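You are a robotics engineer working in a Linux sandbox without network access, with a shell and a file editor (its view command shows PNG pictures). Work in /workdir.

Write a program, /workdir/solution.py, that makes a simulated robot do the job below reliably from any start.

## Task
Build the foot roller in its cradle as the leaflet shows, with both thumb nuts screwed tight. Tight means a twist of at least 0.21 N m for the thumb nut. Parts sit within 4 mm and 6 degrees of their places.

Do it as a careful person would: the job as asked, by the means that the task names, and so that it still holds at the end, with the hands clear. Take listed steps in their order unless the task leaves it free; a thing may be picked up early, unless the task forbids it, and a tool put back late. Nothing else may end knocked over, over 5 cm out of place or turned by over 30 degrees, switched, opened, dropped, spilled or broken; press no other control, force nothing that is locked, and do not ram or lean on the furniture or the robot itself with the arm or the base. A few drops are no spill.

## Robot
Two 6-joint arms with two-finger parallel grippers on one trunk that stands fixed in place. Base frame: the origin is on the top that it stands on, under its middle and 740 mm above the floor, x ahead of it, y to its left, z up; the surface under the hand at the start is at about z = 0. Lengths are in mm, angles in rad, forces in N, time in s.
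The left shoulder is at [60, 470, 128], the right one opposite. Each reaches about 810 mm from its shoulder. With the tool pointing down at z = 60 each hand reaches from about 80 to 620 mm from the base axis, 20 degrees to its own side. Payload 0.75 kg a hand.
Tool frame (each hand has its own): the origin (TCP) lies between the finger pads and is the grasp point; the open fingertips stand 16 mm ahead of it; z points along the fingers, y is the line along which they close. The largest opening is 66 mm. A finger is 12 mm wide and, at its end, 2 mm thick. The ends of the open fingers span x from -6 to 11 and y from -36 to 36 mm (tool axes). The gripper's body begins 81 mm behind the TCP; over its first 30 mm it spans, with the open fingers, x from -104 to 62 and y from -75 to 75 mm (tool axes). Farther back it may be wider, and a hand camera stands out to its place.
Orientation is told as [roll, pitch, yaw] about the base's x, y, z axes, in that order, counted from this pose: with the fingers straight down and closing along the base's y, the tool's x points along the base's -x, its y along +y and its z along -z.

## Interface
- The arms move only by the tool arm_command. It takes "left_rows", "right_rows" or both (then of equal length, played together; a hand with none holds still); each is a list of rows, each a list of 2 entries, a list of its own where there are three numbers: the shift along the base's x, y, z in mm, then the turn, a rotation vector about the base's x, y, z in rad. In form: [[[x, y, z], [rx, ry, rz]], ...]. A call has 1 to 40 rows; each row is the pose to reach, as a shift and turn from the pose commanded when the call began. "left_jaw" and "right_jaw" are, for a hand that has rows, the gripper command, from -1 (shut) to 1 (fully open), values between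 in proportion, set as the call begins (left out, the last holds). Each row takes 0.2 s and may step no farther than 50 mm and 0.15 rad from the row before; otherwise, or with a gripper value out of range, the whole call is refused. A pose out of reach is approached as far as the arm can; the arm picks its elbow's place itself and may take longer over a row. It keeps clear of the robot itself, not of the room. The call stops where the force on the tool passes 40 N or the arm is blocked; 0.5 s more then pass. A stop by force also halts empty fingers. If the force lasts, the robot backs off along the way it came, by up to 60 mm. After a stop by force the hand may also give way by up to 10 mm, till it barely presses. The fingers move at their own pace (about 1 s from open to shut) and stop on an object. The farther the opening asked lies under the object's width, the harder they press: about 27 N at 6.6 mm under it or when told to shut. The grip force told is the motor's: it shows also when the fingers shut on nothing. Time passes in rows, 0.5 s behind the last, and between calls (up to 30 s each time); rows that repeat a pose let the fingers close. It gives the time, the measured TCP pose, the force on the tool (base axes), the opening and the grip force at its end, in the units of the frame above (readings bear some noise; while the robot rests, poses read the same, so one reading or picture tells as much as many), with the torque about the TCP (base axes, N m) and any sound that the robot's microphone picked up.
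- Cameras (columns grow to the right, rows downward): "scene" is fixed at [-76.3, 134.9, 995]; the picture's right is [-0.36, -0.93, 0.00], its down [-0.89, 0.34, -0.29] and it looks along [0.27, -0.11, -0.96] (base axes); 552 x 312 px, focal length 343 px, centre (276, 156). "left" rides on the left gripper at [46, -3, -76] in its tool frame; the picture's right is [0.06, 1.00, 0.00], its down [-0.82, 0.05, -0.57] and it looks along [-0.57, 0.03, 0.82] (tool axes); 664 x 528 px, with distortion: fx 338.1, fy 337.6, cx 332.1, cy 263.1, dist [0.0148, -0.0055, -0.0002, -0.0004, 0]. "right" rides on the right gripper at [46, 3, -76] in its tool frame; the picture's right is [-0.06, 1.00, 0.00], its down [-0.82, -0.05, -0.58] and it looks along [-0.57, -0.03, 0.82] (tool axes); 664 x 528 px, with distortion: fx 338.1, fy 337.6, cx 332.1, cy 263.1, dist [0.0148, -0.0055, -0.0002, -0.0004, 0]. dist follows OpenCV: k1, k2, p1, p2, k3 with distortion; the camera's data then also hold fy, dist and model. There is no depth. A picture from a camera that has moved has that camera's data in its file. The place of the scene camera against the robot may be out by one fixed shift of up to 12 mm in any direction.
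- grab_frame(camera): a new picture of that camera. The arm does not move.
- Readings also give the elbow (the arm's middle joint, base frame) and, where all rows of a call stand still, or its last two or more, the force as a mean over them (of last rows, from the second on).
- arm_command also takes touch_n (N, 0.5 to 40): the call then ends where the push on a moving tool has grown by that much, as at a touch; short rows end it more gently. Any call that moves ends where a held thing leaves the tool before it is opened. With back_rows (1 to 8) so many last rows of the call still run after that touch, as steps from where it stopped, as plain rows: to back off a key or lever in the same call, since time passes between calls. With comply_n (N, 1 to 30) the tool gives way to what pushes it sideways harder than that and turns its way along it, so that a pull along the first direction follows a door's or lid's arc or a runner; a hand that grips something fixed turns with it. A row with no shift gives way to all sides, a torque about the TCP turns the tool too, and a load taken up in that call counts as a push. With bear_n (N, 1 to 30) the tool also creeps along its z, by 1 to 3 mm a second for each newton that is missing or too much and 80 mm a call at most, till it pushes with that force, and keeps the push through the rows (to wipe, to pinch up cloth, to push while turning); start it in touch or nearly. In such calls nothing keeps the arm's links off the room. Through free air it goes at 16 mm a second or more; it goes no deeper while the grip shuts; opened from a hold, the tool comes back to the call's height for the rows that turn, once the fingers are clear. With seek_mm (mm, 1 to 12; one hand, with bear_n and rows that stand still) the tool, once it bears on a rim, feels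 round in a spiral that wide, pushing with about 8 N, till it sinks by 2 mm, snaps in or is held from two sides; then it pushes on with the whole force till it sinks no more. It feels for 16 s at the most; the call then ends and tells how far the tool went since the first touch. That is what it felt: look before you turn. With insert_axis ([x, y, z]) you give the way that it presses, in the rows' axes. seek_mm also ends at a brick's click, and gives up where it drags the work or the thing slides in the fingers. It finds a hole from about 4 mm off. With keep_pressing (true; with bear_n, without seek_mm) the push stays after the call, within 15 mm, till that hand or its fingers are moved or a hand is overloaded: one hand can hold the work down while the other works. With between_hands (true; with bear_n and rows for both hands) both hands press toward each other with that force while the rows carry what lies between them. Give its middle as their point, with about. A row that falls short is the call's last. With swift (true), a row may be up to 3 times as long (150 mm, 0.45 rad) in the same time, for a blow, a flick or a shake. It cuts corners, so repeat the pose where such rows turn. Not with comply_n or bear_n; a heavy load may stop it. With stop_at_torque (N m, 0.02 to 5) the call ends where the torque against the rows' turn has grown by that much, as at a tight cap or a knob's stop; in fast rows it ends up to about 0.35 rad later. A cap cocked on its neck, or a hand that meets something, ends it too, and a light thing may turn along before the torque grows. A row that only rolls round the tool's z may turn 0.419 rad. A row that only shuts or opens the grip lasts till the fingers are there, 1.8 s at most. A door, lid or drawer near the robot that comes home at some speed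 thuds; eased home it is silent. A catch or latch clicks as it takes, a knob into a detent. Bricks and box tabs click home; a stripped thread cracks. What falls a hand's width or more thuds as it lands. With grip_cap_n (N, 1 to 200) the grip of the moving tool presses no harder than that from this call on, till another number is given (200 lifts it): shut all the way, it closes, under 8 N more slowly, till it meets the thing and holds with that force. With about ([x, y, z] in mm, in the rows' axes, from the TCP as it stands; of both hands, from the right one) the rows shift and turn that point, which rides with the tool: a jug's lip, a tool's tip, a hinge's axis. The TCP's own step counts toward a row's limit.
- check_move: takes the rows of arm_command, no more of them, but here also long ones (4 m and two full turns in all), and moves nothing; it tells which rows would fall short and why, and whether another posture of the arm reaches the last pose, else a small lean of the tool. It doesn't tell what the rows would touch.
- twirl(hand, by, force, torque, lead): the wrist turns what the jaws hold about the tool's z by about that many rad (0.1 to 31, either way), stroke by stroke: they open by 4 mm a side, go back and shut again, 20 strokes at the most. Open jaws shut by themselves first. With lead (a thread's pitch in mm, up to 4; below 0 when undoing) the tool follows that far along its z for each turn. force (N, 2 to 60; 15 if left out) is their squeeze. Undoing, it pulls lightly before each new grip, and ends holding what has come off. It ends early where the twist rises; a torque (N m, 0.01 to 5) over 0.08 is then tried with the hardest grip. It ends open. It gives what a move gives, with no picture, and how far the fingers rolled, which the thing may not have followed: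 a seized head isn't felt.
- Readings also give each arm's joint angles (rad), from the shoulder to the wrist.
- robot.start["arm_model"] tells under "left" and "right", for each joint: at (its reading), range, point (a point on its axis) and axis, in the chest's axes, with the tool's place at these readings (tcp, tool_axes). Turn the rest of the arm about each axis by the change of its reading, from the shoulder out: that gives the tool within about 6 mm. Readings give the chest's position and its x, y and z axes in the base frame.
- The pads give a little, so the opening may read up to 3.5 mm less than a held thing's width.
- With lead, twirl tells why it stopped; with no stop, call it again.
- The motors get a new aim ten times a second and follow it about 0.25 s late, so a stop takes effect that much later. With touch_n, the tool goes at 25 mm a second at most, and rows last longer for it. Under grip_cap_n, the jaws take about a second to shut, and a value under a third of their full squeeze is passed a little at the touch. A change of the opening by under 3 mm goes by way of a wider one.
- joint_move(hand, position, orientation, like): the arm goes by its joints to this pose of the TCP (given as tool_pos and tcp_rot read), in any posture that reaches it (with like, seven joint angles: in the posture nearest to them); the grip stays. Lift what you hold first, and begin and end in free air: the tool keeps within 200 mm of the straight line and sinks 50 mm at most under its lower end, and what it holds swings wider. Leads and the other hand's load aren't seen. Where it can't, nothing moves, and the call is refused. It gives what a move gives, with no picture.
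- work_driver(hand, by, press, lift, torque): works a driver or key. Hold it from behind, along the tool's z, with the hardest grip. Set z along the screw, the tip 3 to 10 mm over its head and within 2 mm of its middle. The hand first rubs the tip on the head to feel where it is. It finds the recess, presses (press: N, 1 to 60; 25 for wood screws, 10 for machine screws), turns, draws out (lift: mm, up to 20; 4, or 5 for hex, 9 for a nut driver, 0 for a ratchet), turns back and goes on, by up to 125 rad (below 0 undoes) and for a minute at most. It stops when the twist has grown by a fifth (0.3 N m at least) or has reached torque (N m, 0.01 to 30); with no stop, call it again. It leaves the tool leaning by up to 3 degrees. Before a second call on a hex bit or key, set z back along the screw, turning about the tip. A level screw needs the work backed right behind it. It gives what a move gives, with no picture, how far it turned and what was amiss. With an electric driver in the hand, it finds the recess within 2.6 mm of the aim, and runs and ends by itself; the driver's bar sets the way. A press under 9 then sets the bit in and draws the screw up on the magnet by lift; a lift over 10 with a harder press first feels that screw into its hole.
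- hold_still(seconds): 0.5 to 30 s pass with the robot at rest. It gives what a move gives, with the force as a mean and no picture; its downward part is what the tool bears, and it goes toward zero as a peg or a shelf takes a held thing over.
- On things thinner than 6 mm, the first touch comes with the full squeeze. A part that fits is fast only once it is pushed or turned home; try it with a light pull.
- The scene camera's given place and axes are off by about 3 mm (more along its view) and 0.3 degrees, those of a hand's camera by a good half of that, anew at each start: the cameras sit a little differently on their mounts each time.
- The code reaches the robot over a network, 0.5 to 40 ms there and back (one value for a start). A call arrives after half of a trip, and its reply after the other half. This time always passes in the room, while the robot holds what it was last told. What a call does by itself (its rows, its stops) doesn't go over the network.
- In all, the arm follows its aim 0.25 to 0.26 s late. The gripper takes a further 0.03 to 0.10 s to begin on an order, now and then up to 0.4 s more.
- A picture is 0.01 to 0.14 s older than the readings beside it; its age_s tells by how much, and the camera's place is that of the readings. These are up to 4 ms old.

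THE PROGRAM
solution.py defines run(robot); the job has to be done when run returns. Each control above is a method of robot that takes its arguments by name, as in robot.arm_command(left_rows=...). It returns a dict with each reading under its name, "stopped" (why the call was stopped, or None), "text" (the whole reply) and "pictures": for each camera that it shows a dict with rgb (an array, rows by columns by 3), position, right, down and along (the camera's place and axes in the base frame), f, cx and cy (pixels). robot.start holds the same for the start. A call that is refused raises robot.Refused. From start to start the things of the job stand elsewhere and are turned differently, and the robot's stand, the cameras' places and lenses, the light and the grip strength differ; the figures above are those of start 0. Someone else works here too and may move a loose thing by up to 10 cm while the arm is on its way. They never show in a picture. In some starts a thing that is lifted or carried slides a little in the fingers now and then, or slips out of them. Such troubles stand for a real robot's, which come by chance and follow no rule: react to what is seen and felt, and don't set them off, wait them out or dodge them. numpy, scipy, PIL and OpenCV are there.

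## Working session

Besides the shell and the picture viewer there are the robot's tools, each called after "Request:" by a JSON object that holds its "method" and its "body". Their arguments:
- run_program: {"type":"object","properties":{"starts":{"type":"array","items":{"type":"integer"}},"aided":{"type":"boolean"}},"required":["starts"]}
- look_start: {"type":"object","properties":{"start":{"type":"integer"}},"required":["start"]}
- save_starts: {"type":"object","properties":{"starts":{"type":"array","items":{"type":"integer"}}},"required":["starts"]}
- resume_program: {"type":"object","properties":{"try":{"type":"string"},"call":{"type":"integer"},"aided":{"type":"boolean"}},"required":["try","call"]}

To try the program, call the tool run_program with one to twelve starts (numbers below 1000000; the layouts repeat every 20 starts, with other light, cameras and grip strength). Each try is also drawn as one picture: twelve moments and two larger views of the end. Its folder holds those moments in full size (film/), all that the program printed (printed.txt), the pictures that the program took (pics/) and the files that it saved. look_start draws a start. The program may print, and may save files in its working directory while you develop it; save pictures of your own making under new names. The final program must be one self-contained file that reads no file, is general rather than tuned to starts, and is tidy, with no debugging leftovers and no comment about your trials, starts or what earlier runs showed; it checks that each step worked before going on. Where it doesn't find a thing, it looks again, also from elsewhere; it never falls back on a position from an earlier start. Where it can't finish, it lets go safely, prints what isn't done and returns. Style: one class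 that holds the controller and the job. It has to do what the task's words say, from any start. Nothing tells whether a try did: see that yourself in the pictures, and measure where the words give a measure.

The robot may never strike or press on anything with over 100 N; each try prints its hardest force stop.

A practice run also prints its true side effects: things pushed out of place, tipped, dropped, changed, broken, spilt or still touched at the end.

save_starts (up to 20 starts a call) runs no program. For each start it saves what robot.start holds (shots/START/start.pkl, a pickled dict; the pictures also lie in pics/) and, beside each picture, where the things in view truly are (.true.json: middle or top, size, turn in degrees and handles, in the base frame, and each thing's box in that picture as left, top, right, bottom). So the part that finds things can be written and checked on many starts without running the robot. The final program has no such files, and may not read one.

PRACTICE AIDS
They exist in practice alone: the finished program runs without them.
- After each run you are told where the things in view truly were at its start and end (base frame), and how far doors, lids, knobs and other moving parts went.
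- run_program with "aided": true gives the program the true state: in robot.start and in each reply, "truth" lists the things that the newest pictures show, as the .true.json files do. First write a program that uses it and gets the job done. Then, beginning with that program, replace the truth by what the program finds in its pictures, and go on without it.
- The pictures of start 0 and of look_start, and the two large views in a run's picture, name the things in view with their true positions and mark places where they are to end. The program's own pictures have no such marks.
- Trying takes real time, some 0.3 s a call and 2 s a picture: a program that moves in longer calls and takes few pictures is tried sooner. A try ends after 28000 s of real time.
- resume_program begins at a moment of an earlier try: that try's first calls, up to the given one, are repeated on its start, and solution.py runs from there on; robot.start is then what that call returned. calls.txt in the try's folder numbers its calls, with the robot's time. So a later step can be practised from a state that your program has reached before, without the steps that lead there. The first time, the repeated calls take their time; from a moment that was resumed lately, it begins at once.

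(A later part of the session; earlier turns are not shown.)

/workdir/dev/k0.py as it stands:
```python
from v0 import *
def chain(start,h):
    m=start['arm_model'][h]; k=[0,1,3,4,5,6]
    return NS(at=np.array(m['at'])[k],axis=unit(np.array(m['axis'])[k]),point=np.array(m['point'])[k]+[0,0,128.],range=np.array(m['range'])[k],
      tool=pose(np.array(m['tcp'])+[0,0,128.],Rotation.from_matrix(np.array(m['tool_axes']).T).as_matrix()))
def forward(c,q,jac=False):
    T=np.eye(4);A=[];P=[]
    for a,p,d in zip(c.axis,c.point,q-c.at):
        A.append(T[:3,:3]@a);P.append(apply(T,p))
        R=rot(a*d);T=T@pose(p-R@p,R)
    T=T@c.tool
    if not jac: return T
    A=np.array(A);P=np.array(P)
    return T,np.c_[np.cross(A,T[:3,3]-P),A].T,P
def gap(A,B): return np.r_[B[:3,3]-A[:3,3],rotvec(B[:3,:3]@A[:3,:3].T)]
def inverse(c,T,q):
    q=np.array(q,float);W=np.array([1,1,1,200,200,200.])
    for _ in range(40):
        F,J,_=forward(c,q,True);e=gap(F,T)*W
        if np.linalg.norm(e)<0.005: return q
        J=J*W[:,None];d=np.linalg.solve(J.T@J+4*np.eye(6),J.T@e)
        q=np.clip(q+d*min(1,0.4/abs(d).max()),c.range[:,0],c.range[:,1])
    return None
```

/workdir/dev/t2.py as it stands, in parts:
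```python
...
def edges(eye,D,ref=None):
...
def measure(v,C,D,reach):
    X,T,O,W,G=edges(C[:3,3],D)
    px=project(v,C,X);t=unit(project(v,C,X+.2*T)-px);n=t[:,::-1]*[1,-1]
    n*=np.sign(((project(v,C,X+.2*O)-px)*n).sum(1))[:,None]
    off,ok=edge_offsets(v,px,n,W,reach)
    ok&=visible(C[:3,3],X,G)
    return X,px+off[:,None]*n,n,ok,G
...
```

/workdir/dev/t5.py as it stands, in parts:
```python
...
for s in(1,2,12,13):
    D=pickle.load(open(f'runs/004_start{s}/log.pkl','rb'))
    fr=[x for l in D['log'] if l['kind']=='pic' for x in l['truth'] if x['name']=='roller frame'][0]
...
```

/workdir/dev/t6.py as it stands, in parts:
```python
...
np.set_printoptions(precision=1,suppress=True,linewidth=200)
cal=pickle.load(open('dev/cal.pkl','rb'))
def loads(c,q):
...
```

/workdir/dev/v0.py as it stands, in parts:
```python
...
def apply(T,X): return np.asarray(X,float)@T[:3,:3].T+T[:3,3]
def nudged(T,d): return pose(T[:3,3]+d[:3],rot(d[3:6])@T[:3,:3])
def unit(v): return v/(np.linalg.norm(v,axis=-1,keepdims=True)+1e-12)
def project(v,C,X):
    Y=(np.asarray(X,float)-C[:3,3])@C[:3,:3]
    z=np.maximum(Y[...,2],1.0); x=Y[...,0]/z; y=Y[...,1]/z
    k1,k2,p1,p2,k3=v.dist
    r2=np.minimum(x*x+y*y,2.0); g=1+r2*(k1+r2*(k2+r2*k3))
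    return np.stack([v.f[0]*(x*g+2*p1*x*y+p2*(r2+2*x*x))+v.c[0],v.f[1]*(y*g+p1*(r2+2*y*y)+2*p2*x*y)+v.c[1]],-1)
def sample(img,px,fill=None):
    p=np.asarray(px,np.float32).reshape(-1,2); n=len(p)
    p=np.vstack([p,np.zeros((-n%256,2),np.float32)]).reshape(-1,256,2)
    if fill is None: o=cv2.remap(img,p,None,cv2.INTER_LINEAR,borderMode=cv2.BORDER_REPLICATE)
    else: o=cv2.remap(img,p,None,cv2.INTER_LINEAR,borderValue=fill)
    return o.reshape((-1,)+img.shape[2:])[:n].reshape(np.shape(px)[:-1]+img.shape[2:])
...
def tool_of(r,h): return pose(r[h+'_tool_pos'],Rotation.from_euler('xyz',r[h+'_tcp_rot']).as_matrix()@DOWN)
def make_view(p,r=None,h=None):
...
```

```bash
cd /workdir && cat > dev/t4.py <<'EOF'
import sys; sys.path.insert(0,'dev')
from k0 import *; import pickle
np.set_printoptions(precision=1,suppress=True,linewidth=250)
D=pickle.load(open('runs/005_start1/log.pkl','rb'))
ch={h:chain({'arm_model':D['model']},h) for h in('left','right')}
B=[l for l in D['log'] if l['kind']=='both'];q0=B[0]['q']
W=np.full((600,1500,3),255,np.uint8)
for a,h in enumerate(ch):
    qr=np.array([inverse(ch[h],tool_of(l['r'],h),q0[h]) for l in B]);qc=np.array([l['q'][h] for l in B])
    for j in range(6):
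        p=np.c_[125+250*j+(qc[:,j]-q0[h][j])*4500,150+300*a-(qr[:,j]-qr[:,j].mean())*4500].astype(np.int32)
        cv2.polylines(W,[p],False,(0,0,0),1,cv2.LINE_AA)
cv2.imwrite('pics/h.png',W)
for s in(2,12,13):
    E=np.concatenate([l['E'] for l in pickle.load(open(f'runs/005_start{s}/log.pkl','rb'))['log'] if l['kind']=='E'])
    print(s,np.median(E,0),(np.minimum.accumulate(E,1)<0.35).mean(0))
EOF
python3 dev/t4.py
```

```text
2 [1.9 1.4 0.9 0.7 0.6 0.4 0.6 0.7 0.8 0.8] [0.  0.  0.1 0.2 0.3 0.5 0.5 0.5 0.5 0.5]
12 [1.3 1.  0.8 0.8 0.6 0.6 0.5 0.5 0.5 0.5] [0.1 0.1 0.2 0.2 0.3 0.4 0.5 0.6 0.6 0.6]
13 [1.2 0.7 0.7 0.6 0.6 0.6 0.6 0.6 0.6 0.5] [0.1 0.2 0.3 0.3 0.3 0.4 0.5 0.5 0.6 0.7]
```

View /workdir/pics/h.png

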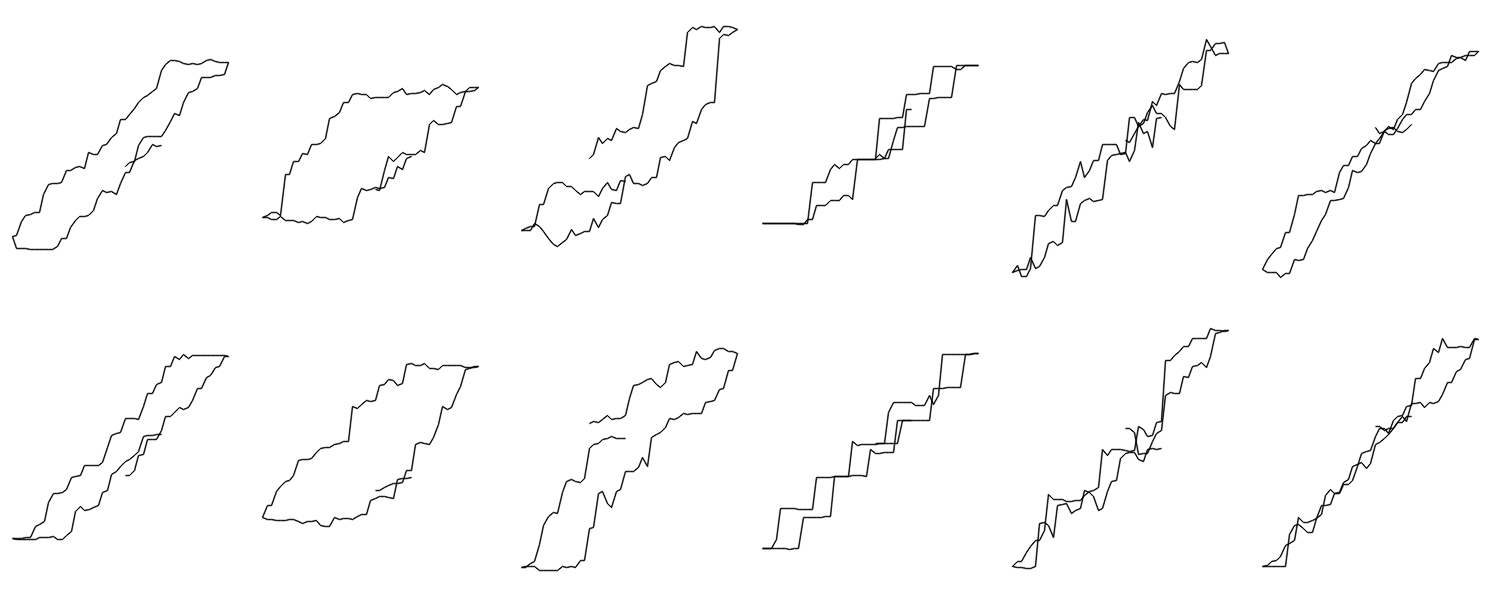

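```bash
cd /workdir && cat > dev/t7.py <<'EOF'
import sys; sys.path.insert(0,'dev')
from k0 import *; import pickle,t2
np.set_printoptions(precision=2,suppress=True,linewidth=200)
D0=dict(cl=134.5,cw=39.5,ch=11.7,ez=21,pitch=46,hr=4.0,post=83,pr=7.7,pz=126.3,sr=2.7,sz=148.3);t2.D0.update(D0)
cal=pickle.load(open('dev/cal.pkl','rb'))
col={}
for s in(1,12,13):
    D=pickle.load(open(f'runs/004_start{s}/log.pkl','rb'));F=cal[s][0]
    L=[l for l in D['log'] if l['kind']=='pic' and l['tag']=='f']
    for h in('left','right'):
      V=[]
      for l,o in zip(L,cal[s][2]):
        if o.h!=h or len(o.X)<215:continue
        v=make_view(l['pic'],l['r'],l['h']);v.C=o.C;V.append(v)
        W=F@v.C;a=np.arange(8)*np.pi/4
        def add(n,X):
            px=project(v,W,X);ok=sample(v.free,px,0)>.99;col.setdefault(n,[]).append(sample(v.feat,px)[ok])
        for t in l['truth']:
            c=np.array(t['centre']);top=np.r_[c[:2],t['foot_top_z'][1]];e=unit((W[:3,3]-c)*[1,1,0]);y=np.radians(t['yaw']);u=np.array([np.cos(y),np.sin(y),0]);w=np.cross([0,0,1],u)
            if t['name'] in('ribbed roller','fluted bead','thumb nut'):
                add(t['name'],top+11*np.c_[np.cos(a),np.sin(a),0*a]);add(t['name']+' mid',[top]);add(t['name']+' side',[c+e*16])
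            if t['name'] in('upper cheek','axle holder'):add(t['name'],[top+i*u+j*w for i in(-65,-22,22,65) for j in(-15,15)])
            if t['name']=='upper cheek':add('hole',[top+i*u for i in(-46,0,46)])
            if t['name']=='axle':add('axle',[c+[0,0,z] for z in(-20,0,20,40)])
        add('cradle',apply(F,[(x,y,20) for x in(-50,0,50) for y in(-30,30)]));add('frame',apply(F,[(x,y,26) for x in(-25,25) for y in(-14,14)]))
        add('fhole',apply(F,[(x,0,26) for x in(-46,0,46)]));add('post',apply(F,[(x,0,z) for x in(-83,83) for z in(60,90)]));add('stud',apply(F,[(x,0,z) for x in(-83,83) for z in(135,142)]))
        add('table',apply(F,[(x,y,0) for x in(-100,-50,0,50,100) for y in(-52,52)]))
      for gam in(2.2,):
        for v in V:v.img=((v.rgb/255.)**gam*255).astype(np.float32)
        Dm=dict(D0);keys=[k for k in Dm if k!='post']
        for it in range(2):
            A=np.zeros((len(keys),len(keys)));b=np.zeros(len(keys));rs=[];gs=[]
            for v in V:
                v.C,_=t2.fit(v,v.C,Dm) if it else (v.C,0)
                X,q,n,ok,G=t2.measure(v,v.C,Dm,3);eye=v.C[:3,3]
                f=lambda C,X:((project(v,C,X[ok])-q[ok])*n[ok]).sum(1)
                r=f(v.C,X);w=1/(1+(r/.5)**2);rs.append(r);gs.append(G[ok])
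                Jc=np.array([(f(nudged(v.C,d*1e-3),X)-r)/1e-3 for d in np.eye(6)]).T
                Jd=np.array([(f(v.C,t2.edges(eye,{**Dm,k:Dm[k]+.01})[0])-r)/.01 for k in keys]).T
                sw=np.sqrt(w)[:,None];Q=np.linalg.qr(Jc*sw)[0];Jd=Jd*sw;Jd-=Q@(Q.T@Jd)
                A+=Jd.T@Jd;b+=Jd.T@(r*sw[:,0])
            for k,d in zip(keys,np.linalg.solve(A,-b)):Dm[k]+=d
        rs=np.concatenate(rs);gs=np.concatenate(gs)
        print(s,h,gam,{k:round(float(x),2) for k,x in Dm.items()},np.array([np.median(rs[gs==g]) for g in range(4)]))
for k,v in col.items():
    v=np.concatenate(v);print(k.ljust(20),len(v),*np.percentile(v,[10,50,90],0).T)
EOF
python3 dev/t7.py
```

```text
1 left 2.2 {'cl': 133.62, 'cw': 39.27, 'ch': 11.38, 'ez': 16.69, 'pitch': 45.76, 'hr': 4.25, 'post': 83.0, 'pr': 7.84, 'pz': 125.09, 'sr': 2.71, 'sz': 146.79} [-0.01  0.24 -0.29 -0.44]
1 right 2.2 {'cl': 133.63, 'cw': 39.16, 'ch': 11.54, 'ez': 18.51, 'pitch': 45.77, 'hr': 4.25, 'post': 83.0, 'pr': 7.83, 'pz': 125.04, 'sr': 2.79, 'sz': 146.71} [ 0.01  0.59 -0.23 -0.27]
12 left 2.2 {'cl': 133.93, 'cw': 39.14, 'ch': 11.11, 'ez': 17.71, 'pitch': 45.73, 'hr': 4.18, 'post': 83.0, 'pr': 7.81, 'pz': 125.02, 'sr': 2.53, 'sz': 146.8} [-0.    1.17 -0.2  -0.29]
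12 right 2.2 {'cl': 133.75, 'cw': 39.2, 'ch': 11.26, 'ez': 15.35, 'pitch': 45.74, 'hr': 4.24, 'post': 83.0, 'pr': 7.87, 'pz': 124.77, 'sr': 2.73, 'sz': 146.51} [-0.    0.19 -0.26 -0.27]
13 left 2.2 {'cl': 133.74, 'cw': 39.22, 'ch': 11.03, 'ez': 15.65, 'pitch': 45.71, 'hr': 4.26, 'post': 83.0, 'pr': 7.89, 'pz': 124.77, 'sr': 2.83, 'sz': 146.4} [-0.    0.24 -0.3  -0.37]
13 right 2.2 {'cl': 133.74, 'cw': 38.97, 'ch': 11.58, 'ez': 18.14, 'pitch': 45.87, 'hr': 4.24, 'post': 83.0, 'pr': 7.86, 'pz': 125.49, 'sr': 2.81, 'sz': 147.15} [ 0.04  0.7  -0.09 -0.29]
upper cheek          107 [0.63 0.7  0.74] [0.19 0.25 0.3 ] [-0.72 -0.6  -0.52]
hole                 41 [0.79 1.04 1.28] [0.29 0.46 0.6 ] [-2.07 -1.72 -1.12]
axle                 369 [0.34 0.37 0.39] [0.31 0.34 0.39] [-0.57 -0.39 -0.27]
ribbed roller        753 [0.41 0.45 0.47] [0.3  0.43 0.48] [-0.03  0.1   0.25]
ribbed roller mid    92 [0.67 0.74 0.83] [0.81 0.96 1.17] [-1.62 -1.39 -1.21]
ribbed roller side   115 [0.48 0.53 0.59] [0.44 0.54 0.69] [-0.92 -0.69 -0.5 ]
fluted bead          529 [0.43 0.64 0.71] [-0.01  0.03  0.05] [-0.98 -0.85 -0.67]
fluted bead mid      66 [0.9  1.2  1.28] [-0.16  0.    0.13] [-2.92 -2.73 -2.54]
fluted bead side     75 [0.54 0.67 0.77] [0.06 0.11 0.16] [-1.78 -1.51 -1.33]
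thumb nut            520 [0.38 0.45 0.48] [0.29 0.42 0.46] [-0.2   0.05  0.15]
thumb nut mid        66 [0.45 0.48 0.49] [0.35 0.47 0.49] [-0.19  0.04  0.13]
thumb nut side       73 [0.18 0.42 0.45] [0.11 0.41 0.48] [-0.76 -0.57 -0.48]
axle holder          277 [0.36 0.4  0.43] [0.24 0.29 0.36] [-0.47 -0.3  -0.21]
cradle               429 [0.29 0.31 0.32] [0.23 0.25 0.27] [-0.27  0.01  0.22]
frame                288 [0.5  0.65 0.72] [0.06 0.19 0.26] [-0.91 -0.6  -0.32]
fhole                216 [0.32 0.48 1.09] [0.2  0.34 0.61] [-2.48 -1.35 -0.78]
post                 247 [0.59 0.75 0.83] [0.3  0.43 0.56] [-1.44 -1.11 -0.89]
stud                 219 [0.32 0.36 0.39] [0.85 1.11 1.37] [-0.66 -0.32  0.08]
table                620 [0.02 0.03 0.05] [-0.01  0.    0.01] [-0.47 -0.15 -0.01]
```

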